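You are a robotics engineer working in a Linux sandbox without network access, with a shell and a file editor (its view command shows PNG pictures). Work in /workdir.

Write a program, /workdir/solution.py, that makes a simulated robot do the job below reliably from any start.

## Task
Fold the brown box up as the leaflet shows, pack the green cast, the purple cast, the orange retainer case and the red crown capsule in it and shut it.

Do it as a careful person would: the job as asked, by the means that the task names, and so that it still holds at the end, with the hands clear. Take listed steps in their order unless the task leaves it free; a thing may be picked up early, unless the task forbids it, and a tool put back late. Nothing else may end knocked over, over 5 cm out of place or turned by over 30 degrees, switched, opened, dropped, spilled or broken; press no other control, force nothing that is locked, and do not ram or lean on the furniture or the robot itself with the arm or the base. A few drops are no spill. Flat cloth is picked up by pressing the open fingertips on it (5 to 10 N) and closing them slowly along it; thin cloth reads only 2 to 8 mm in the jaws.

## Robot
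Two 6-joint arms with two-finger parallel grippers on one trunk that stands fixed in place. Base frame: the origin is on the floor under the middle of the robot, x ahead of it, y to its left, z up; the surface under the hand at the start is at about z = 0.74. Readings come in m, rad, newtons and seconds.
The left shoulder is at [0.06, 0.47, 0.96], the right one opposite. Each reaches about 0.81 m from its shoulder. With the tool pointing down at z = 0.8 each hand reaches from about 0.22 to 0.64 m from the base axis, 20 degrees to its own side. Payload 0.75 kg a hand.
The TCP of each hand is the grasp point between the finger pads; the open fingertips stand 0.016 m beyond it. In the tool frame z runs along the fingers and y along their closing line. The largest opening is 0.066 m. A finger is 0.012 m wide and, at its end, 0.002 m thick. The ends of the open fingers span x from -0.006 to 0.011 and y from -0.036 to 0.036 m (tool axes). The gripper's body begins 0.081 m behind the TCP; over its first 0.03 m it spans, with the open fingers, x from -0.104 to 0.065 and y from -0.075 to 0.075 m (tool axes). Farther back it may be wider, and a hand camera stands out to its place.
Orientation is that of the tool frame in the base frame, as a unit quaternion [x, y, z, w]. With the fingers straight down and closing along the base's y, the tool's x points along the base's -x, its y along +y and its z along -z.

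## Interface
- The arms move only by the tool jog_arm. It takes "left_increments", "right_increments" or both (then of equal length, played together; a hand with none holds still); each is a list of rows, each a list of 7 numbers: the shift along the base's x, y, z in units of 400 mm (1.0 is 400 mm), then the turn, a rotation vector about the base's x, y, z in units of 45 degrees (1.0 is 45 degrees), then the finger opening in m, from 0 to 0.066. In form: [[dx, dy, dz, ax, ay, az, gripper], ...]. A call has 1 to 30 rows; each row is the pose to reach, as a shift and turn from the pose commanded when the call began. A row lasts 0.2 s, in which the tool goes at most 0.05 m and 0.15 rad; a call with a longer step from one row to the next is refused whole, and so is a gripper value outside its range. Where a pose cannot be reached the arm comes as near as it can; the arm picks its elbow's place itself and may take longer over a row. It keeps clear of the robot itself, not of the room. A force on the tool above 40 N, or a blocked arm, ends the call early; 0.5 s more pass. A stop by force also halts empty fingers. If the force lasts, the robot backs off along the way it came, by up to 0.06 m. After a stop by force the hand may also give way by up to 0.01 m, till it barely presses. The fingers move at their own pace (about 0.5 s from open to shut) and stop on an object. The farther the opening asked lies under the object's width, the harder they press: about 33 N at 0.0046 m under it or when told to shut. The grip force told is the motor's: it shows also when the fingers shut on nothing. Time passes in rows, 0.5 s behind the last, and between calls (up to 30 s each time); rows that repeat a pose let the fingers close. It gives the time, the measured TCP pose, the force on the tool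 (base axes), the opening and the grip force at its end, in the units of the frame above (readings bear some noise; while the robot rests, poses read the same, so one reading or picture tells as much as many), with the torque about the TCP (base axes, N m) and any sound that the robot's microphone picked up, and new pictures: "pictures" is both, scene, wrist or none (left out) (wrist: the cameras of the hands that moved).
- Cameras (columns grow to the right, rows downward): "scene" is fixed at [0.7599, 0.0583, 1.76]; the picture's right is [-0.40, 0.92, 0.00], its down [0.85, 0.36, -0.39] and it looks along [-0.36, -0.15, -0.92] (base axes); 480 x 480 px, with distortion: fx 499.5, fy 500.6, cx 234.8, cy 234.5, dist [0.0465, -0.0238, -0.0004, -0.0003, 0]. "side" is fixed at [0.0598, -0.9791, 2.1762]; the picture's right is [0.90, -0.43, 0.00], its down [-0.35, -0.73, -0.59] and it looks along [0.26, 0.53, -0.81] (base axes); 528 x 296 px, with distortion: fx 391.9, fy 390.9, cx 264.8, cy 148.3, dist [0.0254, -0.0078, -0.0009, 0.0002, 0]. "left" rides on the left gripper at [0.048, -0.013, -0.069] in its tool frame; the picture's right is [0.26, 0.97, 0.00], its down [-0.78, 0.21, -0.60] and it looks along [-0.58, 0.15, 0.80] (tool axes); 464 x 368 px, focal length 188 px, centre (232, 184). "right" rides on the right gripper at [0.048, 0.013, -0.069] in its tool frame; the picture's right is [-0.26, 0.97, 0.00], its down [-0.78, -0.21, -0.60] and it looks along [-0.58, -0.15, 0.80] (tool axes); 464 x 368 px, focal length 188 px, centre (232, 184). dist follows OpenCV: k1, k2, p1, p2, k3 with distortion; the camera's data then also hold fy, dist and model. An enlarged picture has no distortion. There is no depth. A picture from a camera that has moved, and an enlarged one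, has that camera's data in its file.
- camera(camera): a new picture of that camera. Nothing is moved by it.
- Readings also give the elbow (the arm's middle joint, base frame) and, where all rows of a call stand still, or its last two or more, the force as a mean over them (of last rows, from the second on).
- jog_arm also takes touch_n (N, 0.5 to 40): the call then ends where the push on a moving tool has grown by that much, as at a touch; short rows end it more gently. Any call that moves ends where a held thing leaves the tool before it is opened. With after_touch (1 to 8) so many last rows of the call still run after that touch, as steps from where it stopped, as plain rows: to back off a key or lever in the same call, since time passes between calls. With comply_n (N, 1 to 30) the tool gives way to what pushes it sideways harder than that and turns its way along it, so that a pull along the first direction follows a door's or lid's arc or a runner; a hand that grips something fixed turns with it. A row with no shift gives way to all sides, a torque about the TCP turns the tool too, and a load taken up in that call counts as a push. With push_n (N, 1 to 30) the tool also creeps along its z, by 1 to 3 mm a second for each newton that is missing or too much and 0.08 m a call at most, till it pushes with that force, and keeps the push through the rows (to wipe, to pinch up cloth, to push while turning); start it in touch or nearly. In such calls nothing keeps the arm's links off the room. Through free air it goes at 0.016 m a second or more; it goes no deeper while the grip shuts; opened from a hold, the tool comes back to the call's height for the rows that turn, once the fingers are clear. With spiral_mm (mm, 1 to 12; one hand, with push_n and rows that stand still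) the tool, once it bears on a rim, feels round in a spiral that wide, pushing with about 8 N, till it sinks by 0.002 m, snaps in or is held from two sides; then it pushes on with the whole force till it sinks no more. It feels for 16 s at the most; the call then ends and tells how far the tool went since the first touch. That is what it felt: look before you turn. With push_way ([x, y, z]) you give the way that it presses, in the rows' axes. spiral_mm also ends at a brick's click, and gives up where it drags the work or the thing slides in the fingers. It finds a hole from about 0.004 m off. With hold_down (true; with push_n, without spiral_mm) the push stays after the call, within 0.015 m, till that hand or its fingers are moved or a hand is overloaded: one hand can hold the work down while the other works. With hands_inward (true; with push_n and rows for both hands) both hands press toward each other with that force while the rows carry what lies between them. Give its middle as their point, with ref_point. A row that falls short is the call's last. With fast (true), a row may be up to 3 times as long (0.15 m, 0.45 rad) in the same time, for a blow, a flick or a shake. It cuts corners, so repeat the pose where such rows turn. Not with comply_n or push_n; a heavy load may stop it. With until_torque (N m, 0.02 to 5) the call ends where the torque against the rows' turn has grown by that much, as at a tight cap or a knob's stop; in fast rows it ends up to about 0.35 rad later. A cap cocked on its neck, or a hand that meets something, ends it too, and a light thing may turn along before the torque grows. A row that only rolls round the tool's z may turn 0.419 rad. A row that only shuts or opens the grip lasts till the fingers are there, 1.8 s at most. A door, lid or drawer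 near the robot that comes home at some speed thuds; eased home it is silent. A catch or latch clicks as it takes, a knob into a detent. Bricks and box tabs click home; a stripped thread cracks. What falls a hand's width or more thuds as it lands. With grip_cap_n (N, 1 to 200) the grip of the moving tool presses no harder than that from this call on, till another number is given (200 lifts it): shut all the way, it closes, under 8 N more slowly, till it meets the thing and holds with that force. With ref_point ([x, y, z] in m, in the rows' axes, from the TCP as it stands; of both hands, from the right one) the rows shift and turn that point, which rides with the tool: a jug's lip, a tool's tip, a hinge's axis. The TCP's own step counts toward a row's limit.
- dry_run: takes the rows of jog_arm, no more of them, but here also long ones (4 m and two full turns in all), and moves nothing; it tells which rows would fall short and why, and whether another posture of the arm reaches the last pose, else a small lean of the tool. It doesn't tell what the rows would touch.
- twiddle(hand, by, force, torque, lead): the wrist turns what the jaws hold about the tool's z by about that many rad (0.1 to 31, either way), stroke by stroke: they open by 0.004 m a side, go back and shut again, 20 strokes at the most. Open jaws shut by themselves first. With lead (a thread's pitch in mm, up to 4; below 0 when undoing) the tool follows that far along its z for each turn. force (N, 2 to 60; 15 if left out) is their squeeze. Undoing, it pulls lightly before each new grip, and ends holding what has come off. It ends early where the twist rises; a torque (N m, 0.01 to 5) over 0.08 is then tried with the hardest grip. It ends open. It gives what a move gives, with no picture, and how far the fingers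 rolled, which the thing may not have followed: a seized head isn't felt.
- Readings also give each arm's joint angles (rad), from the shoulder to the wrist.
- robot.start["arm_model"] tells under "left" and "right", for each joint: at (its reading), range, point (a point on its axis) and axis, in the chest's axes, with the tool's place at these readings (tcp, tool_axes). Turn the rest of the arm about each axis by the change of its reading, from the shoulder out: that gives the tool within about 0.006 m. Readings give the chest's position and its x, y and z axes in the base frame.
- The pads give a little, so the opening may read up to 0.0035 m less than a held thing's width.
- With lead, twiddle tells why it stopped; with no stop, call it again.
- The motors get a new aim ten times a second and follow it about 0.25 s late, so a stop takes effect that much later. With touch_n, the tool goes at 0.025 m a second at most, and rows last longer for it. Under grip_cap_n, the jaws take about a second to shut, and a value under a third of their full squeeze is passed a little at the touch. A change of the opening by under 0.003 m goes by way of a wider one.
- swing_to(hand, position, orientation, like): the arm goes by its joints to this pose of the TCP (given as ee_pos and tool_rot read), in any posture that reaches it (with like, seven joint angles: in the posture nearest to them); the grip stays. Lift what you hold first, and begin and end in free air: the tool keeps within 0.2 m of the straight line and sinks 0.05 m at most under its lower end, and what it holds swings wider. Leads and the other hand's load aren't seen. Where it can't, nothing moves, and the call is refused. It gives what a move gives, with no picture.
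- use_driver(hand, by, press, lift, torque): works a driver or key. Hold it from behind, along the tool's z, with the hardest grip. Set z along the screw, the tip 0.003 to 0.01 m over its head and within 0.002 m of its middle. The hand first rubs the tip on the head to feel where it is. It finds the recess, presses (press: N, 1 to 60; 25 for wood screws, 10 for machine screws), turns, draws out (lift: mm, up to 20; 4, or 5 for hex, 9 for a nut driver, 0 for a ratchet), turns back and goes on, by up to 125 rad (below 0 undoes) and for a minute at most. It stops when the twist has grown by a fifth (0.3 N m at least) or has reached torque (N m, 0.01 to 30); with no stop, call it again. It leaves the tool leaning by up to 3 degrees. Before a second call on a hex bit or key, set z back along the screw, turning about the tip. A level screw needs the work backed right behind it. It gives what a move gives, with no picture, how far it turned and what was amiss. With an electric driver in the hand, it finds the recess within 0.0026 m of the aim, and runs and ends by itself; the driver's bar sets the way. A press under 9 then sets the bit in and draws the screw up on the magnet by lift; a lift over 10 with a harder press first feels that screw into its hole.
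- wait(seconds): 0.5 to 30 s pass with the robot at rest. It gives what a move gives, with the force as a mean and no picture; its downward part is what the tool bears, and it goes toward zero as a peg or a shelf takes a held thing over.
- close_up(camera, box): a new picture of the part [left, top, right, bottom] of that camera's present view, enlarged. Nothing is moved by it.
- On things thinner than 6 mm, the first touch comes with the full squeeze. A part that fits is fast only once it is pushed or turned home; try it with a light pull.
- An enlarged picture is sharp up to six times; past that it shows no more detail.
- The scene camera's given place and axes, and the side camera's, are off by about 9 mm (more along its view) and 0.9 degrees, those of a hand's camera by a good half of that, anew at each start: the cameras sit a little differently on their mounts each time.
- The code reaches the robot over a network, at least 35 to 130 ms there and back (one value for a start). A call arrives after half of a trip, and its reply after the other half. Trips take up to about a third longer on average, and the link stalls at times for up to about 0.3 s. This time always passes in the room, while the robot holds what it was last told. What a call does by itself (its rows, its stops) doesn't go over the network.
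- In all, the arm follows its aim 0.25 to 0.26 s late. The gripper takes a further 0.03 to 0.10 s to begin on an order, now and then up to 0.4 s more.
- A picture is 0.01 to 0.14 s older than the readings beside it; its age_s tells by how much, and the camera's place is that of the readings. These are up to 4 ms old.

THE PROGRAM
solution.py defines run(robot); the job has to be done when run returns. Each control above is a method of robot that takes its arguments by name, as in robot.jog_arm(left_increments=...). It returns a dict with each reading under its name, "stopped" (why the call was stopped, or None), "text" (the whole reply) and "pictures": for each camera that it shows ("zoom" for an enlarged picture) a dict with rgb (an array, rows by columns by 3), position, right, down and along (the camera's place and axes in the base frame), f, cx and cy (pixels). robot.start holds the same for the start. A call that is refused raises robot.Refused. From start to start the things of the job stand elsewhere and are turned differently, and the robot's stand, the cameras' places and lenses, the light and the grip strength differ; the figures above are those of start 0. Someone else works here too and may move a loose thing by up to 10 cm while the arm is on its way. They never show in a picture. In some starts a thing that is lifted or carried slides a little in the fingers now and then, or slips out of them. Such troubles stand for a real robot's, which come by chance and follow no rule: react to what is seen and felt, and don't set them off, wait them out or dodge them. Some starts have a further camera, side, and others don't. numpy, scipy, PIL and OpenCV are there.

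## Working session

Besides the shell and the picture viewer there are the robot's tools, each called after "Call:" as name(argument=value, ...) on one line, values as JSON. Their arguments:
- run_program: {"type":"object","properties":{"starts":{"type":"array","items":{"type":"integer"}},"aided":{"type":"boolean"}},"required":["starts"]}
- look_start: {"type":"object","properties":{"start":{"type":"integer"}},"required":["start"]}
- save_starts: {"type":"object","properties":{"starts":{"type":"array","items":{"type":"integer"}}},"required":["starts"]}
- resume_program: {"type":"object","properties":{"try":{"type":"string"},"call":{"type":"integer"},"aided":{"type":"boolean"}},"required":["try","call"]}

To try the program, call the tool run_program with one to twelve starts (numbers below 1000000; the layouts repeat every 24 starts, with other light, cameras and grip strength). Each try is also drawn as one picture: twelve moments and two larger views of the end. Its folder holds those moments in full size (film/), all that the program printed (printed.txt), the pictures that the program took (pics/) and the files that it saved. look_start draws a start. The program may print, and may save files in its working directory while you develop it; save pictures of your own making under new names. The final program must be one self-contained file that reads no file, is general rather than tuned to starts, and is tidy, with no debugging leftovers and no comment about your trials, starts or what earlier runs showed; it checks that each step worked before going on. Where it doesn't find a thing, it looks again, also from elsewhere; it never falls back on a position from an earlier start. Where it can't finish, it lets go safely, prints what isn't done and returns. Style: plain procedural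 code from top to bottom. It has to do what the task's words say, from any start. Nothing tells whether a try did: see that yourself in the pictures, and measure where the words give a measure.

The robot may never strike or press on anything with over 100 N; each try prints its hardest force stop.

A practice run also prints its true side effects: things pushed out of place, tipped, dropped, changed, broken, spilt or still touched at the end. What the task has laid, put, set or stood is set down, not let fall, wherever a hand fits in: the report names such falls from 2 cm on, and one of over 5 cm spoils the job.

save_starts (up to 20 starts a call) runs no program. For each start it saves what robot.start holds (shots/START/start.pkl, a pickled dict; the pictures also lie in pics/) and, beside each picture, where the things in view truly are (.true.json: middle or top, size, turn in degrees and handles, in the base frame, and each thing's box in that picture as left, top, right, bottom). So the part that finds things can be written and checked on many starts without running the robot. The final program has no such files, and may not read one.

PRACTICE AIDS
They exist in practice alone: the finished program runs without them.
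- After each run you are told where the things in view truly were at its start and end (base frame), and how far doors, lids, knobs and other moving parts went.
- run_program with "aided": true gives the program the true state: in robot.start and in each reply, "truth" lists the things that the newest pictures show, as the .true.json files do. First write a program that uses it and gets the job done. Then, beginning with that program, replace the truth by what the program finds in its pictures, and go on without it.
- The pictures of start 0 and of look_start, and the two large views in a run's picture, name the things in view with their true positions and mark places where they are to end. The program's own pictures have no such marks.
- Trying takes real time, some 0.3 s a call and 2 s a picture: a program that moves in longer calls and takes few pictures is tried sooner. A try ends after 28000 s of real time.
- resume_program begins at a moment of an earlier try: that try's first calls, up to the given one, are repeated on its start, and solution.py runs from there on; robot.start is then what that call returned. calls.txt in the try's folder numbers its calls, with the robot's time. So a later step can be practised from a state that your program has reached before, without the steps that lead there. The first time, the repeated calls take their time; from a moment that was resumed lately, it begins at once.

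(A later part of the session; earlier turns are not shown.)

```bash
cd /workdir && wc src/*.py dev/*.py && cat src/a_arm.py src/b_box.py
```

```text
  225  1108  8989 src/a_arm.py
   93   642  4742 src/b_box.py
  239  1602 12586 src/c_see.py
  216  1314  9622 src/d_hands.py
  310  2133 15996 src/e_job.py
  213  1402 10506 dev/b_see_old.py
   45   188  2902 dev/check.py
   50   185  2803 dev/dev.py
   19    60  1023 dev/fake.py
  112   341  5525 dev/lib0.py
    9    38   644 dev/mont.py
   10    39   431 dev/tail.py
   49   108  3106 dev/vis0.py
 1590  9160 78875 total
"""Fold a flat mailer blank into a box, pack four dental items in it and shut it."""
import cv2
import numpy as np
from scipy.optimize import least_squares
from scipy.spatial.transform import Rotation

HANDS = ("left", "right")
OPEN = 0.066
TABLE = 0.74
UP = np.array([0.0, 0.0, 1.0])

# What the program knows at present: the robot, its last reply, both arms and the box.
now = {}


class Trouble(Exception):
    """A step has not worked."""


# ---------------------------------------------------------------- arm geometry
# A pose is (point, axes). The point of a hand is midway between the ends of its fingers.

SHOULDER = {"left": np.array([0.06, 0.47, 0.96]), "right": np.array([0.06, -0.47, 0.96])}
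UPPER, CRANK, FORE, WRIST = np.hypot(0.06, 0.3), np.arctan2(0.06, 0.3), 0.3, 0.2
TIP = np.array([0.003, 0.0, 0.016])
REACH = 0.597
STIFFNESS = np.array([170.0, 170.0, 250.0, 80.0, 80.0, 20.0])
FRICTION = np.array([0.003, 0.020, 0.008, 0.003, 0.004, 0.003])


def rx(degrees):
    c, s = np.cos(np.radians(degrees)), np.sin(np.radians(degrees))
    return np.array([[1, 0, 0], [0, c, -s], [0, s, c]])


def ry(degrees):
    c, s = np.cos(np.radians(degrees)), np.sin(np.radians(degrees))
    return np.array([[c, 0, s], [0, 1, 0], [-s, 0, c]])


def rz(degrees):
    c, s = np.cos(np.radians(degrees)), np.sin(np.radians(degrees))
    return np.array([[c, -s, 0], [s, c, 0], [0, 0, 1]])


def turn(vector):
    return Rotation.from_rotvec(vector).as_matrix()


def turn_between(first, second):
    return Rotation.from_matrix(second @ first.T).as_rotvec()


def aim(heading, tilt, roll):
    """Tool axes: pointing down, leant by tilt towards heading, closing line turned by roll."""
    return rz(heading) @ ry(-tilt) @ rz(roll - heading) @ np.diag([-1.0, 1.0, -1.0])


def forward(hand, q):
    d = np.degrees(q)
    waist = rz(d[0])
    fore = waist @ ry(d[1] + d[2])
    axes = fore @ rz(d[3]) @ ry(d[4]) @ rz(d[5])
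    wrist = SHOULDER[hand] + UPPER * (waist @ ry(d[1]))[:, 2] + FORE * fore[:, 2]
    return wrist + axes @ (TIP + WRIST * UP), axes


def wrist_offset(hand, pose):
    return pose[0] - pose[1] @ (TIP + WRIST * UP) - SHOULDER[hand]


def inverse(hand, pose):
    w = wrist_offset(hand, pose)
    bend = np.arccos(np.clip((w @ w - UPPER ** 2 - FORE ** 2) / (2 * UPPER * FORE), -1, 0.9995))
    waist = np.arctan2(w[1], w[0])
    lift = np.arctan2(np.hypot(w[0], w[1]), w[2])
    lift -= np.arctan2(FORE * np.sin(bend), UPPER + FORE * np.cos(bend))
    m = (rz(np.degrees(waist)) @ ry(np.degrees(lift + bend))).T @ pose[1]
    return np.array([waist, lift, bend, np.arctan2(m[1, 2], m[0, 2]),
                     np.arccos(np.clip(m[2, 2], -1, 1)), np.arctan2(m[2, 1], -m[2, 0])])


def reachable(hand, pose, margin=0.0):
    q = inverse(hand, pose)
    return (np.linalg.norm(wrist_offset(hand, pose)) < REACH - margin
            and q[1] < 1.39 and q[4] < 2.17 - 5 * margin and abs(q[5]) < 3.0)


def jacobian(hand, q):
    point = forward(hand, q)[0]
    return np.stack([(forward(hand, q + 1e-5 * e)[0] - point) / 1e-5 for e in np.eye(6)], 1)


def sag(hand, q):
    """How far each joint hangs beyond its command."""
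    return np.array([0, 0.010 + 0.022 * np.sin(q[1]), 0.007, 0, 0, 0]) + now[hand]["droop"]


# ---------------------------------------------------------------- motion

def read_pose(hand):
    axes = Rotation.from_quat(now["reply"][hand + "_tool_rot"]).as_matrix()
    return np.array(now["reply"][hand + "_ee_pos"]) + axes @ TIP, axes


def read_joints(hand):
    return inverse(hand, read_pose(hand))


def where(hand):
    """The hand's pose with the calibrated joint offsets taken into account."""
    return forward(hand, read_joints(hand) + now[hand]["offset"])


def between(start, end, step=0.035, count=None):
    spin = turn_between(start[1], end[1])
    length = max(np.linalg.norm(end[0] - start[0]) / step, np.linalg.norm(spin) / min(0.11, 8 * step))
    count = count or max(1, int(np.ceil(length)))
    return [(start[0] + (end[0] - start[0]) * t, turn(spin * t) @ start[1])
            for t in np.arange(1, count + 1) / count]


def through(hand, poses, step=0.035):
    """Rows from where the hand is through the given poses."""
    path, last = [], where(hand)
    for pose in poses:
        path += between(last, pose, step)
        last = pose
    return path


def commands(hand, path, force):
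    """Poses to command so that the soft, sticky joints follow the path and exert the force."""
    arm = now[hand]
    wanted = np.array([read_joints(hand)] + [inverse(hand, pose) - arm["offset"] for pose in path])
    way, anchor, result = np.zeros(6), wanted[0].copy(), []
    for i, q in enumerate(wanted[1:]):
        moved = np.abs(q - anchor) > 0.0015
        way[moved], anchor[moved] = np.sign(q - anchor)[moved], q[moved]
        torque = jacobian(hand, q).T @ force[i]
        drag = np.where(np.abs(torque) > 0.5, np.sign(torque), way) if not way.any() else way
        result.append(forward(hand, q - sag(hand, q) + arm["friction"] * drag + torque / STIFFNESS))
    arm["wanted"], arm["way"] = wanted[-1], way
    return result


def send(orders, grips, **options):
    """Play commanded poses, in as many calls as they need."""
    rows = {hand: [now[hand]["command"]] for hand in orders}
    widths = {hand: [] for hand in orders}
    for i in range(max(map(len, orders.values()))):
        goals = {hand: poses[min(i, len(poses) - 1)] for hand, poses in orders.items()}
        count = 1 + int(max(max(np.linalg.norm(goal[0] - rows[hand][-1][0]) / 0.046,
                                np.linalg.norm(turn_between(rows[hand][-1][1], goal[1])) / 0.14)
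                            for hand, goal in goals.items()))
        for hand, goal in goals.items():
            rows[hand] += between(rows[hand][-1], goal, count=count)
            widths[hand] += [grips[hand][min(i, len(grips[hand]) - 1)]] * count
    for first in range(0, max(map(len, widths.values())), 30):
        arguments = {}
        for hand in orders:
            origin, axes = now[hand]["command"]
            part = list(zip(rows[hand][first + 1:first + 31], widths[hand][first:]))
            arguments[hand + "_increments"] = [
                np.r_[(p - r @ TIP - origin + axes @ TIP) / 0.4,
                      turn_between(axes, r) / (np.pi / 4), width].tolist() for (p, r), width in part]
            now[hand]["command"], now[hand]["grip"] = part[-1]
        now["reply"] = now["robot"].jog_arm(**arguments, **options)
        if now["reply"]["stopped"] or "out of reach" in now["reply"]["text"]:
            share = 1 if "force" in str(now["reply"]["stopped"]) else 0.4
            for hand in orders:
                q = read_joints(hand)
                now[hand].update(command=forward(hand, q - share * sag(hand, q)), sure=False)
            return False
    return True


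def follow(paths, grips=None, forces=None, rest=0, **options):
    """Move one hand or both along paths of poses."""
    orders, widths = {}, {}
    for hand, path in paths.items():
        if not all(reachable(hand, pose, -0.004) for pose in path):
            raise Trouble("a pose is out of the %s hand's reach" % hand)
        force = np.broadcast_to((forces or {}).get(hand, np.zeros(3)), (len(path), 3))
        orders[hand] = commands(hand, path, force)
        orders[hand] += orders[hand][-1:] * rest
        widths[hand] = np.atleast_1d((grips or {}).get(hand, now[hand]["grip"])).tolist()
    return send(orders, widths, **options)


def move(hand, poses, step=0.035, grip=None, force=None, **options):
    return follow({hand: through(hand, poses, step)}, None if grip is None else {hand: grip},
                  None if force is None else {hand: force}, **options)


def ease(hand, force):
    """Stay in place with just this force, so that the joints' friction holds the hand."""
    q = read_joints(hand)
    order = forward(hand, q - sag(hand, q) + jacobian(hand, q).T @ force / STIFFNESS)
    send({hand: [order] * 2}, {hand: [now[hand]["grip"]]})


def swing(hand, pose):
    """Go by the joints to a pose in free air; this also makes the commanded pose known."""
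    q = inverse(hand, pose)
    like = np.r_[q[0], q[1] - CRANK, 0, q[2] + CRANK, q[3:]]
    like[[0, 4, 6]] *= 1 if hand == "right" else -1
    now["reply"] = now["robot"].swing_to(
        hand=hand, position=(pose[0] - pose[1] @ TIP).tolist(),
        orientation=Rotation.from_matrix(pose[1]).as_quat().tolist(), like=like.tolist())
    now[hand].update(command=pose, sure=True)


def park_pose(hand):
    side = 1 if hand == "left" else -1
    return np.array([0.27, 0.42 * side, 0.98]), aim(0, 0, 0)


def begin(robot):
    now.update(robot=robot, reply=robot.start)
    for hand in HANDS:
        now[hand] = {"offset": np.zeros(6), "mount": np.zeros(6), "droop": np.zeros(6),
                     "friction": FRICTION.copy(), "command": read_pose(hand), "sure": False,
                     "grip": float(np.clip(robot.start[hand + "_gripper_width"], 0, OPEN))}


# ---------------------------------------------------------------- the box
# Box axes: x across the base, y from the front wall to the lid, z up from the table.
# The near side is at -x and the far side at +x. Angles are 0 when flat and 90 when shut.

CARD = 0.003
PANELS = {}
SIDES = {-1: "near", 1: "far"}


def add_panel(name, parent, pivot, axis, corners):
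    """A convex piece of card; pivot and corners are millimetres on the flat blank."""
    corners = cv2.convexHull(np.array(corners, "f4"))[:, 0].astype(float) / 1000
    points, tangents, normals, limits = [], [], [-UP, UP], [0, CARD]
    for a, b in zip(corners, np.roll(corners, -1, 0)):
        length = np.linalg.norm(b - a)
        along = (b - a) / length
        normals.append([along[1], -along[0], 0])
        limits.append(along[1] * a[0] - along[0] * a[1])
        for s in np.arange(0.003, length - 0.002, 0.004) if length > 0.009 else []:
            points += [[*(a + along * s), 0], [*(a + along * s), CARD]]
            tangents += [[*along, 0]] * 2
    PANELS[name] = {"parent": parent, "pivot": np.r_[np.array(pivot) / 1000, CARD / 2], "axis": np.r_[axis, 0],
                    "corners": corners, "points": np.reshape(points, (-1, 3)),
                    "tangents": np.reshape(tangents, (-1, 3)), "normals": np.array(normals), "limits": np.array(limits)}


def both(corners):
    return corners + [(-x, y) for x, y in corners]


add_panel("base", None, (0, 0), (1, 0), both([(91.5, 81.6), (91.5, -81.6)]))
add_panel("front wall", "base", (0, -81.6), (-1, 0), both([(93, -81.6), (93, -126.5)]))
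add_panel("wall top", "front wall", (0, -126.5), (-1, 0), both([(89.2, -126.5), (89.2, -133.3)]))
add_panel("inner wall", "wall top", (0, -133.3), (-1, 0), both([(89.2, -133.3), (86, -177)]))
add_panel("back wall", "base", (0, 81.6), (1, 0), both([(92, 81.6), (92, 126.5)]))
add_panel("lid", "back wall", (0, 126.5), (1, 0), both([(87.8, 126.5), (87.8, 281)]))
add_panel("flap", "lid", (0, 280.3), (1, 0), both([(82.8, 280.3), (70.9, 318.2)]))
for sign, word in SIDES.items():
    for title, holder, hinge, way, shape in (
            ("side", "base", (91.5, 0), (0, -sign), [(91.5, 79.4), (136.7, 79.4), (136.7, -79.4), (91.5, -79.4)]),
            ("front ear", word + " side", (0, -78.2), (-1, 0),
             [(94.7, -78.2), (135, -78.2), (135, -117.5), (124.9, -137.4), (94.7, -137.4)]),
            ("back ear", word + " side", (0, 78.2), (1, 0),
             [(94.8, 78.2), (135, 78.2), (135, 111.2), (124.9, 131), (94.8, 131)]),
            ("wing", "lid", (86.7, 0), (0, -sign),
             [(86.7, 133), (94.8, 135.4), (102.1, 139.7), (110, 148.3), (117, 159.4), (124.4, 173.8),
              (124.4, 260), (86.7, 275)]),
            ("tab", "inner wall", (0, -177), (-1, 0), [(32.8, -177), (34.6, -180), (66.3, -180), (67.9, -177)])):
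        add_panel(word + " " + title, holder, (sign * hinge[0], hinge[1]), way, [(sign * x, y) for x, y in shape])


def box_pose(place=None):
    x, y, yaw = now["box"] if place is None else place
    return np.array([x, y, TABLE]), rz(np.degrees(yaw))


def at(x, y, z):
    """A point given in box axes, in the base frame."""
    origin, axes = box_pose()
    return origin + axes @ np.array([x, y, z])


def panel_poses(place=None, angles=None):
    """For each panel, the pose that carries its points on the flat blank to where they are."""
    angles = {**now["angles"], **(angles or {})}
    poses = {None: box_pose(place)}
    for name, panel in PANELS.items():
        origin, axes = poses[panel["parent"]]
        bent = axes @ turn(np.radians(angles.get(name, 0)) * panel["axis"])
        poses[name] = origin + (axes - bent) @ panel["pivot"], bent
    del poses[None]
    return poses


def cast_rays(poses, eye, targets):
    """How far along its way to each target a ray meets the box (1 is at the target), and on which face."""
    nearest, faces = np.full(len(targets), np.inf), np.full(len(targets), -1)
    for i, (name, (origin, axes)) in enumerate(poses.items()):
        normals = PANELS[name]["normals"] @ axes.T
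        speed = (targets - eye) @ normals.T
        share = (PANELS[name]["limits"] - normals @ (eye - origin)) / np.where(speed == 0, 1e-12, speed)
        entries = np.where(speed < 0, share, 0)
        enter, leave = entries.max(1), np.where(speed >= 0, share, np.inf).min(1)
        hit = (enter < leave) & (enter < nearest)
        nearest[hit], faces[hit] = enter[hit], 16 * i + entries.argmax(1)[hit]
    return nearest, faces


def edge_points(poses, key="points"):
    """Samples along all edges of all panels, or the edges' directions there."""
    return np.vstack([PANELS[name][key] @ axes.T + origin * (key == "points") for name, (origin, axes) in poses.items()])
```

```bash
cd /workdir && cat src/c_see.py src/d_hands.py
```

```text
# ---------------------------------------------------------------- pictures

def given_pose(picture):
    axes = np.stack([picture["right"], picture["down"], picture["along"]], 1)
    return np.array(picture["position"], float), Rotation.from_matrix(axes).as_matrix()


def take(camera, box=None):
    """A new picture, with what is needed to tell where it was taken from."""
    robot = now["robot"]
    reply = robot.close_up(camera=camera, box=box) if box else robot.camera(camera=camera)
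    picture = dict(reply["pictures"]["zoom" if box else camera], camera=camera)
    picture["smooth"] = cv2.GaussianBlur(picture["rgb"].astype("f4"), (0, 0), 0.7)
    if camera in HANDS:
        point, axes = read_pose(camera)
        lens, lens_axes = given_pose(picture)
        nominal = now[camera]["lens"]
        axes = lens_axes @ nominal[1].T
        picture["joints"] = inverse(camera, (lens - axes @ nominal[0], axes))
    return picture


def camera_pose(picture, offset=None, mount=None):
    """Where the camera truly was, by the calibration."""
    camera = picture["camera"]
    mount = now[camera]["mount"] if mount is None else mount
    if camera not in HANDS:
        point, axes = given_pose(picture)
        return point + mount[:3], turn(mount[3:]) @ axes
    offset = now[camera]["offset"] if offset is None else offset
    point, axes = forward(camera, picture["joints"] + offset)
    lens, lens_axes = now[camera]["lens"]
    return point + axes @ (lens + mount[:3]), axes @ turn(mount[3:]) @ lens_axes


def project(picture, pose, points):
    """Pixels and depths of points."""
    d = (np.atleast_2d(points) - pose[0]) @ pose[1]
    x, y = (d[:, :2] / np.maximum(d[:, 2:], 1e-3)).T
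    if picture.get("dist") is not None:
        k = picture["dist"]
        r = np.minimum(x * x + y * y, 1.0)
        gain = 1 + k[0] * r + k[1] * r * r + k[4] * r ** 3
        x, y = (x * gain + 2 * k[2] * x * y + k[3] * (r + 2 * x * x),
                y * gain + 2 * k[3] * x * y + k[2] * (r + 2 * y * y))
    pixels = np.c_[picture["cx"] + picture["f"] * x, picture["cy"] + picture.get("fy", picture["f"]) * y]
    return pixels, d[:, 2]


def colours_at(picture, pixels):
    pixels = np.clip(pixels, -1e4, 1e4).astype("f4")
    return cv2.remap(picture["smooth"], pixels[..., 0], pixels[..., 1], cv2.INTER_LINEAR)


def from_above(picture, xs, ys, z):
    """The picture as a map of the level z; rows run along x and columns along y."""
    x, y = np.meshgrid(xs, ys, indexing="ij")
    pixels, depth = project(picture, camera_pose(picture), np.c_[x.ravel(), y.ravel(), np.full(x.size, z)])
    pixels[depth < 0.02] = -10
    return colours_at(picture, pixels.reshape(*x.shape, 2))


def redness(colours):
    return np.log((colours[..., 0] + 4) / (colours[..., 2] + 4))


def outline(picture, pose, poses):
    """The edge samples that stand against the background in a picture: numbers, pixels, outward ways."""
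    points, tangents = edge_points(poses), edge_points(poses, "tangents")
    height, width = picture["rgb"].shape[:2]
    pixels, depth = project(picture, pose, points)
    numbers = np.nonzero((depth > 0.03) & (pixels > 4).all(1) & (pixels < [width - 5, height - 5]).all(1))[0]
    points, tangents, pixels = points[numbers], tangents[numbers], pixels[numbers]
    aside = np.cross(points - pose[0], tangents)
    aside *= (depth[numbers] / picture["f"] / (np.linalg.norm(aside, axis=1) + 1e-9))[:, None]
    free = [cast_rays(poses, pose[0], points + shift * aside)[1] < 0 for shift in (0.02, -0.02, 5, -5)]
    good = (free[0] & free[2] & ~free[1]) | (free[1] & free[3] & ~free[0])
    along = project(picture, pose, points + 1e-3 * tangents)[0] - pixels
    across = np.c_[-along[:, 1], along[:, 0]] / (np.linalg.norm(along, axis=1, keepdims=True) + 1e-12)
    across *= np.sign(((project(picture, pose, points + aside)[0] - pixels) * across).sum(1) * (free[0] - 0.5))[:, None]
    return numbers[good], pixels[good], across[good]


def find_edges(picture, pose, poses, reach):
    """Look across the expected outline, reach pixels either way, for the step from card to table."""
    numbers, pixels, across = outline(picture, pose, poses)
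    if not len(numbers):
        return numbers, pixels, across
    steps, k = np.arange(-reach - 4, reach + 4.01, 0.5), 8
    line, along = pixels[:, None] + across[:, None] * steps[:, None], across[:, None, ::-1] * [1, -1]
    profile = sum(colours_at(picture, line + shift * along) for shift in (-1, 0, 1)) / 3
    red, blue, bright = redness(profile), profile[..., 2], profile[..., 0]
    valid = (bright[:, :-2 * k] > 45) & (bright[:, 2 * k:] > 70) & (red[:, :-2 * k] - red[:, 2 * k:] > 0.12)
    rise = blue[:, k + 1:1 - k] - blue[:, k - 1:-k - 1]
    best = np.where(valid, rise, 0).argmax(1)
    rows = np.arange(len(best))
    good = valid[rows, best] & (rise[rows, best] > 4) & (best > 0) & (best < rise.shape[1] - 1)
    best = np.clip(best, 1, rise.shape[1] - 2)
    a, b, c = (rise[rows, best + i] for i in (-1, 0, 1))
    shift = steps[k:-k][best] + 0.5 * np.clip(0.5 * (a - c) / (a - 2 * b + c - 1e-6), -1, 1)
    return numbers[good], (pixels + across * shift[:, None])[good], across[good]


def edge_errors(picture, pose, points, edges):
    numbers, pixels, across = edges
    return ((project(picture, pose, points[numbers])[0] - pixels) * across).sum(1)


def match_box(picture, guess, span):
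    """Search the table for the box's outline, turned by up to span degrees from a guess; gives match and place."""
    cell, eye = 0.004, camera_pose(picture)[0]
    xs, ys = np.arange(-0.05, 0.9, cell), np.arange(-0.6, 0.65, cell)
    colours = from_above(picture, xs, ys, TABLE)
    bright = colours[..., 0] > 0.3 * np.percentile(colours[..., 0], 97)
    table = np.median(redness(colours)[colours[..., 2] > np.percentile(colours[..., 2], 93)])
    brown = (np.clip((redness(colours) - table - 0.15) / 0.15, 0, 1) * bright).astype("f4")
    best, half = (-1, None), 90
    for yaw in guess[2] + np.radians(np.arange(-span, span + 1, 3.0)):
        shape = np.zeros((2 * half + 1, 2 * half + 1), "f4")
        for name, (origin, axes) in panel_poses((*guess[:2], yaw)).items():
            corners = PANELS[name]["corners"] @ axes[:, :2].T + origin
            corners += (corners - eye) * (corners[:, 2:] - TABLE) / (eye[2] - corners[:, 2:])
            corners = (corners[:, :2] - guess[:2]) / cell + half
            cv2.fillPoly(shape, [np.round(corners[:, ::-1] * 16).astype("i4")], 1, shift=4)
        weights = 2 * shape - cv2.dilate(shape, np.ones((11, 11)))
        score = cv2.filter2D(brown, -1, weights / shape.sum(), borderType=cv2.BORDER_CONSTANT)
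        i, j = np.unravel_index(score.argmax(), score.shape)
        if score[i, j] > best[0]:
            best = (score[i, j], np.array([xs[i], ys[j], yaw]))
    return best


def fingertip_corners(hand):
    """The two corners of the open fingers that the hand's camera sees best, in the tool's axes."""
    return np.array([[0.006, side * 0.033, -0.0015] for side in (-1, 1)])


def find_fingertips(hand):
    """Pixels of the fingertip corners; the background has to be bright."""
    plain, found = take(hand), []
    expected = project(plain, now[hand]["lens"], fingertip_corners(hand))[0]
    for (u, v), inward in zip(expected, (1, -1)):
        picture = take(hand, [int(u - 40), int(v - 32), int(u + 40), int(v + 32)])
        red = picture["smooth"][..., 0]
        dark = red < 0.5 * (np.percentile(red, 8) + np.percentile(red, 70))
        count, labels, stats, _ = cv2.connectedComponentsWithStats(dark.astype("u1"))
        rows, columns = np.nonzero(labels == 1 + stats[1:, cv2.CC_STAT_AREA].argmax())
        i = np.argmax(inward * (0.8 if (inward > 0) == (hand == "left") else 0.25) * columns - rows)
        ray = np.array([columns[i] - picture["cx"], rows[i] - picture["cy"]]) / picture["f"]
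        found.append(ray * plain["f"] + [plain["cx"], plain["cy"]])
    return plain, np.array(found)


def calibrate(pictures, tips, reaches):
    """Fit the blank's place, the joints' offsets and the cameras' mounts to pictures of the flat blank."""
    cameras = sorted({picture["camera"] for picture in pictures})
    spread = np.concatenate([[0.05, 0.05, 0.1]] + [
        [0.02, 0.012, 0.012, 0.05, 0.03, 0.03] + [0.004] * 3 + [0.007] * 3 if camera in HANDS
        else [1e-4] * 6 + [0.008] * 3 + [0.012] * 3 for camera in cameras])
    x = np.concatenate([now["box"]] + [np.r_[now[c]["offset"], now[c]["mount"]] for c in cameras])
    usual = np.r_[now["box"], np.zeros(len(x) - 3)]

    def pose_of(picture, x):
        part = x[3 + 12 * cameras.index(picture["camera"]):]
        return camera_pose(picture, part[:6], part[6:12])

    def errors(x, edges):
        points = edge_points(panel_poses(x[:3]))
        result = [edge_errors(picture, pose_of(picture, x), points, found) for picture, found in zip(pictures, edges)]
        for hand, (picture, pixels) in tips.items():
            mount, (lens, lens_axes) = x[9 + 12 * cameras.index(hand):], now[hand]["lens"]
            seen = project(picture, (lens + mount[:3], turn(mount[3:6]) @ lens_axes), fingertip_corners(hand))[0]
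            result += [(seen - pixels).ravel() / 2] * 40
        return np.concatenate(result + [(x - usual) / spread * 0.3] * 20)

    for reach in reaches:
        edges = [find_edges(picture, pose_of(picture, x), panel_poses(x[:3]), reach) for picture in pictures]
        fit = least_squares(errors, x, loss="cauchy", f_scale=reach / 4, x_scale=spread, args=(edges,), max_nfev=12)
        x = fit.x
    now["box"] = x[:3].copy()
    for i, camera in enumerate(cameras):
        now[camera]["offset"], now[camera]["mount"] = x[3 + 12 * i:9 + 12 * i], x[9 + 12 * i:15 + 12 * i]
    counts = [len(found[0]) for found in edges]
    return [(np.abs(part) < 1.2).sum() for part in np.split(fit.fun, np.cumsum(counts))[:-1]]


def track(pictures, loose=(), reaches=(14, 8, 4, 3)):
    """Fit the box's place and the angles of the loose panels to pictures; gives the edge samples that agree."""
    cameras = [camera_pose(picture) for picture in pictures]
    x = usual = np.r_[now["box"], [now["angles"].get(name, 0) for name in loose]]
    spread = np.array([0.01, 0.01, 0.05] + [15] * len(loose))

    def errors(x, edges):
        points = edge_points(panel_poses(x[:3], dict(zip(loose, x[3:]))))
        return np.concatenate([edge_errors(picture, pose, points, found)
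                               for picture, pose, found in zip(pictures, cameras, edges)] + [(x - usual) / spread])

    for reach in reaches:
        poses = panel_poses(x[:3], dict(zip(loose, x[3:])))
        edges = [find_edges(picture, pose, poses, reach) for picture, pose in zip(pictures, cameras)]
        fit = least_squares(errors, x, loss="cauchy", f_scale=reach / 3, x_scale=spread, args=(edges,), max_nfev=10)
        x = fit.x
    now["box"] = x[:3].copy()
    now["angles"].update(zip(loose, x[3:]))
    owners = np.concatenate([[name] * len(panel["points"]) for name, panel in PANELS.items()])
    owners = owners[np.concatenate([found[0] for found in edges])][np.abs(fit.fun[:-len(x)]) < 1.5]
    return {name: int((owners == name).sum()) for name in PANELS}


def overview(radius=0.27, middle=(0, 0.07, 0)):
    """An enlarged picture of the box from the scene camera."""
    plain = now["scene"]["picture"]
    pixels, depth = project(plain, camera_pose(plain), at(*middle))
    size = plain["rgb"].shape[1::-1]
    half = int(min(radius * plain["f"] / depth[0], min(size) / 2))
    u, v = np.clip(pixels[0], half, np.array(size) - half).astype(int)
    return take("scene", [int(u - half), int(v - half), int(u + half), int(v + half)])


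def prepare_cameras():
    now["angles"] = {}
    now["scene"] = {"offset": np.zeros(6), "mount": np.zeros(6), "picture": dict(now["robot"].start["pictures"]["scene"], camera="scene")}
    for hand in HANDS:
        point, axes = read_pose(hand)
        lens, lens_axes = given_pose(now["robot"].start["pictures"][hand])
        now[hand]["lens"] = axes.T @ (lens - point), axes.T @ lens_axes



def find_angle(picture, name, candidates):
    """Try angles of one hinge and keep the one whose outline agrees best with the picture."""
    pose, scores = camera_pose(picture), []
    for angle in candidates:
        poses = panel_poses(angles={name: angle})
        edges = find_edges(picture, pose, poses, 4)
        scores.append(np.exp(-(edge_errors(picture, pose, edge_points(poses), edges) / 3) ** 2).sum())
    now["angles"][name] = float(candidates[int(np.argmax(scores))])
    return np.round(scores)

# ---------------------------------------------------------------- what the hands do
# Points and tool axes given to these functions are in box axes.

def placed(point, axes):
    return at(*point), box_pose()[1] @ axes


def in_box(point):
    origin, axes = box_pose()
    return axes.T @ (point - origin)


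def raised(pose, height):
    return pose[0] + height * UP, pose[1]


def within_reach(hand, pose):
    """The pose, drawn towards the shoulder if it lies too far."""
    w = wrist_offset(hand, pose)
    return pose[0] - w * max(0, 1 - (REACH - 0.015) / np.linalg.norm(w)), pose[1]


def travel(hand, pose, grip, height=0.09):
    """Go up to a safe height, across, and down to the pose."""
    here = where(hand)
    over = [within_reach(hand, raised(p, max(0, TABLE + height - p[0][2]))) for p in (here, pose)]
    if not now[hand].get("sure", True):
        move(hand, over[:1], 0.025)
        swing(hand, read_pose(hand))
    first = through(hand, over[:1], 0.025)
    path = first + between(*over) + between(over[1], pose, 0.025)
    follow({hand: path}, {hand: [now[hand]["grip"]] * len(first) + [grip]})


def press(hand, point, axes, force, height=0.09):
    """Hold the card down with the shut fingers."""
    pose = placed(np.add(point, [0, 0, 0.006 * np.sqrt(1 - axes[2, 2] ** 2)]), axes)
    travel(hand, raised(pose, 0.01), 0.0, height)
    move(hand, [pose], 0.004)
    now[hand]["press"] = force
    follow({hand: [where(hand)] * 3}, forces={hand: np.outer([0.4, 0.7, 1], -force * UP)}, rest=1)


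def release(hand, height=0.03):
    """Take the load off a pressing hand before lifting it, so that the box stays where it is."""
    pose, force = where(hand), now[hand]["press"]
    path = [pose] * 3 + between(pose, raised(pose, height), 0.01)
    shares = np.r_[0.6, 0.3, np.zeros(len(path) - 2)]
    follow({hand: path}, forces={hand: np.outer(shares, -force * UP)})


def park(hand, height=0.09):
    travel(hand, park_pose(hand), OPEN, height)


def slide_box(goal, contacts):
    """Drag the box to a new place with the hands pressing on it."""
    for hand, (point, axes) in contacts.items():
        press(hand, point, axes, 11)
    start = now["box"].copy()
    held = {hand: (in_box(where(hand)[0]), where(hand)[1]) for hand in contacts}
    count = 2 + int(np.abs((goal - start) * [1, 1, 0.15]).max() / 0.008)
    poses = [box_pose(start + (goal - start) * t) for t in np.arange(1, count + 1) / count]
    paths = {hand: [(origin + turned @ point, axes) for origin, turned in poses] for hand, (point, axes) in held.items()}
    for pull in (5, 7, 9, 11):
        forces = {}
        for hand, path in paths.items():
            ways = np.diff([where(hand)[0]] + [point for point, _ in path], axis=0) * [1, 1, 0]
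            forces[hand] = pull * ways / (np.linalg.norm(ways, axis=1, keepdims=True) + 1e-4) - 11 * UP
        follow(paths, forces=forces)
        paths = {hand: between(where(hand), path[-1], 0.005) for hand, path in paths.items()
                 if np.linalg.norm((where(hand)[0] - path[-1][0])[:2]) > 0.004}
        if not paths:
            break
    now["box"] = np.array(goal, float)
    for hand in contacts:
        ease(hand, -8 * UP)
        now[hand]["press"] = 8
    for hand in contacts:
        release(hand)


def fingertip(hand, way):
    """Where the inner corner of the finger on the tool's +y (way 1) or -y (way -1) side is, in box axes."""
    point, axes = where(hand)
    return in_box(point + axes[:, 1] * way * now["reply"][hand + "_gripper_width"] / 2)


def finger_at(point, axes, way, width):
    return placed(point - axes[:, 1] * way * width / 2, axes)


def catch_edge(hand, edge, outward, axes, push, height=0.09):
    """Set the outer finger on the table beside an edge and slide it against the edge, or under it."""
    way = np.sign(axes[:, 1] @ outward)
    travel(hand, finger_at(edge + 0.009 * outward + 0.016 * UP, axes, way, OPEN), OPEN, height)
    move(hand, [finger_at(edge + 0.008 * outward, axes, way, OPEN)], 0.004, force=-3 * UP)
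    start = fingertip(hand, way)
    end = start - outward * ((start - edge) @ outward + 0.001)
    force = -(push + 4) * box_pose()[1] @ outward - 7 * UP
    move(hand, [finger_at(end, axes, way, OPEN)], 0.003, force=force, rest=1)
    return fingertip(hand, way)


def polar(point, hinge):
    """Angle and radius of a point about a hinge: a point on it, the way at 0 degrees and the way at 90."""
    out, up = (point - hinge[0]) @ hinge[1], (point - hinge[0]) @ hinge[2]
    return (np.degrees(np.arctan2(up, out)) + 60) % 360 - 60, np.hypot(out, up)


def on_arc(hinge, angle, radius):
    return hinge[0] + radius * (np.cos(np.radians(angle)) * hinge[1] + np.sin(np.radians(angle)) * hinge[2])


def sweep(hand, hinge, way, stages):
    """Lead a fingertip round a hinge.

    A stage is the angle, the radius, the tool's axes, and the forces towards the hinge and round it.
    """
    path, forces, width = [], [], now["reply"][hand + "_gripper_width"]
    for (a0, r0, axes0, *f0), (a1, r1, axes1, *f1) in zip(stages, stages[1:]):
        spin = turn_between(axes0, axes1)
        count = 1 + int(max(np.hypot(np.radians(a1 - a0) * r1, r1 - r0) / (0.004 + r1 / 60), np.linalg.norm(spin) / 0.06))
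        for t in np.arange(1, count + 1) / count:
            angle, (inward, onward) = a0 + (a1 - a0) * t, np.add(f0, np.subtract(f1, f0) * t)
            path.append(finger_at(on_arc(hinge, angle, r0 + (r1 - r0) * t), turn(spin * t) @ axes0, way, width))
            forces.append(box_pose()[1] @ (on_arc(hinge, angle + 90, onward) - on_arc(hinge, angle, inward)))
    follow({hand: path}, forces={hand: np.array(forces)})
    return polar(fingertip(hand, way), hinge)


def hook_edge(hand, hinge, radius, axes, goal):
    """Lift an edge that lies on the table by the friction of a fingertip; gives the tip's angle and radius."""
    way = np.sign(axes[:, 1] @ hinge[1])
    for attempt, push in enumerate((6, 5, 7, 4, 6)):
        edge = on_arc(hinge, 0, radius)
        angle, start = polar(catch_edge(hand, edge, hinge[1], axes, push, 0.03 if attempt else 0.09), hinge)
        first = np.radians(angle) * start + 0.0015
        angle, end = sweep(hand, hinge, way, [(angle, start, axes, push, 0), (goal, start, axes, push + 0.5, 1.5)])
        print("  hook", push, first, angle, start - radius, end - radius)
        if abs(start - radius) < 0.006 and end > start - 0.0035:
            return angle, end
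    raise Trouble("the fingertip does not hold the card's edge")


def bend(hand, hinge, way, stages, seconds):
    """Sweep, push on until the last angle is reached, and stay there so that the crease sets."""
    goal, radius, axes, inward, onward = stages[-1]
    angle = sweep(hand, hinge, way, stages)[0]
    for attempt in range(3):
        print("  bend", angle, goal, onward)
        if angle > goal - 2.5:
            break
        onward += min(2.5, 0.7 + 0.2 * (goal - angle))
        angle = sweep(hand, hinge, way, [(angle, radius, axes, inward, onward), (goal, radius, axes, inward, onward)])[0]
    ease(hand, box_pose()[1] @ (on_arc(hinge, angle + 90, 0.75 * onward) - hinge[0]))
    truth(hinge[0], 0.1)
    now["robot"].wait(seconds=seconds)
    truth(hinge[0], 0.1)
    return angle


def rock_box(hand, wall, axes, pivot, spin):
    """Pinch a standing wall and tip the box about a crease that the other hand holds down, and back."""
    pose = placed(wall, axes)
    travel(hand, raised(pose, 0.04), 0.03)
    move(hand, [pose], 0.01)
    follow({hand: [where(hand)] * 3}, {hand: 0.0})
    (point, axes), centre, spin = where(hand), at(*pivot), box_pose()[1] @ spin
    arc = [(centre + turn(spin * t) @ (point - centre), turn(spin * t) @ axes) for t in np.linspace(0, 1, 15)]
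    follow({hand: arc[1:]}, forces={hand: 3 * UP})
    print("rocked", now["reply"][hand + "_gripper_width"], now["reply"][hand + "_grip_force"]); truth()
    now["robot"].wait(seconds=4)
    follow({hand: arc[-2:5:-1]})
    follow({hand: [arc[6]] * 3 + between(arc[6], raised(arc[6], 0.05), 0.015)}, {hand: 0.03})



def on_panel(grip, angles=None):
    """The pose of a hand that holds a panel; grip is its name, and a point and tool axes on the flat blank."""
    origin, axes = panel_poses(angles=angles)[grip[0]]
    return origin + axes @ np.array(grip[1]), axes @ grip[2]


def backed(pose, distance):
    return pose[0] - distance * pose[1][:, 2], pose[1]


def pinch(hand, grip, opening, height=0.09):
    """Come along a panel from beyond its edge and shut the fingers on it."""
    pose = on_panel(grip)
    travel(hand, backed(pose, 0.05), opening, height)
    move(hand, [pose], 0.012)
    follow({hand: [pose] * 3}, {hand: 0.0})
    print("pinched", now["reply"][hand + "_gripper_width"], now["reply"][hand + "_grip_force"])


def carry(hand, grip, goal, step=5, force=None):
    """Turn hinges to the goal's angles with the hand that holds a panel."""
    start = {name: now["angles"].get(name, 0) for name in goal}
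    count = 1 + int(max(abs(goal[name] - start[name]) for name in goal) / step)
    path = [on_panel(grip, {name: start[name] + (goal[name] - start[name]) * t for name in goal})
            for t in np.arange(1, count + 1) / count]
    follow({hand: path}, forces=None if force is None else {hand: force})
    now["angles"].update(goal)


def let_go(hand, opening, distance=0.05):
    pose = where(hand)
    follow({hand: [pose] * 3 + between(pose, backed(pose, distance), 0.015)}, {hand: opening})


def tool_axes(along, closing):
    along = np.array(along) / np.linalg.norm(along)
    return np.stack([np.cross(closing, along), closing, along], 1)
```

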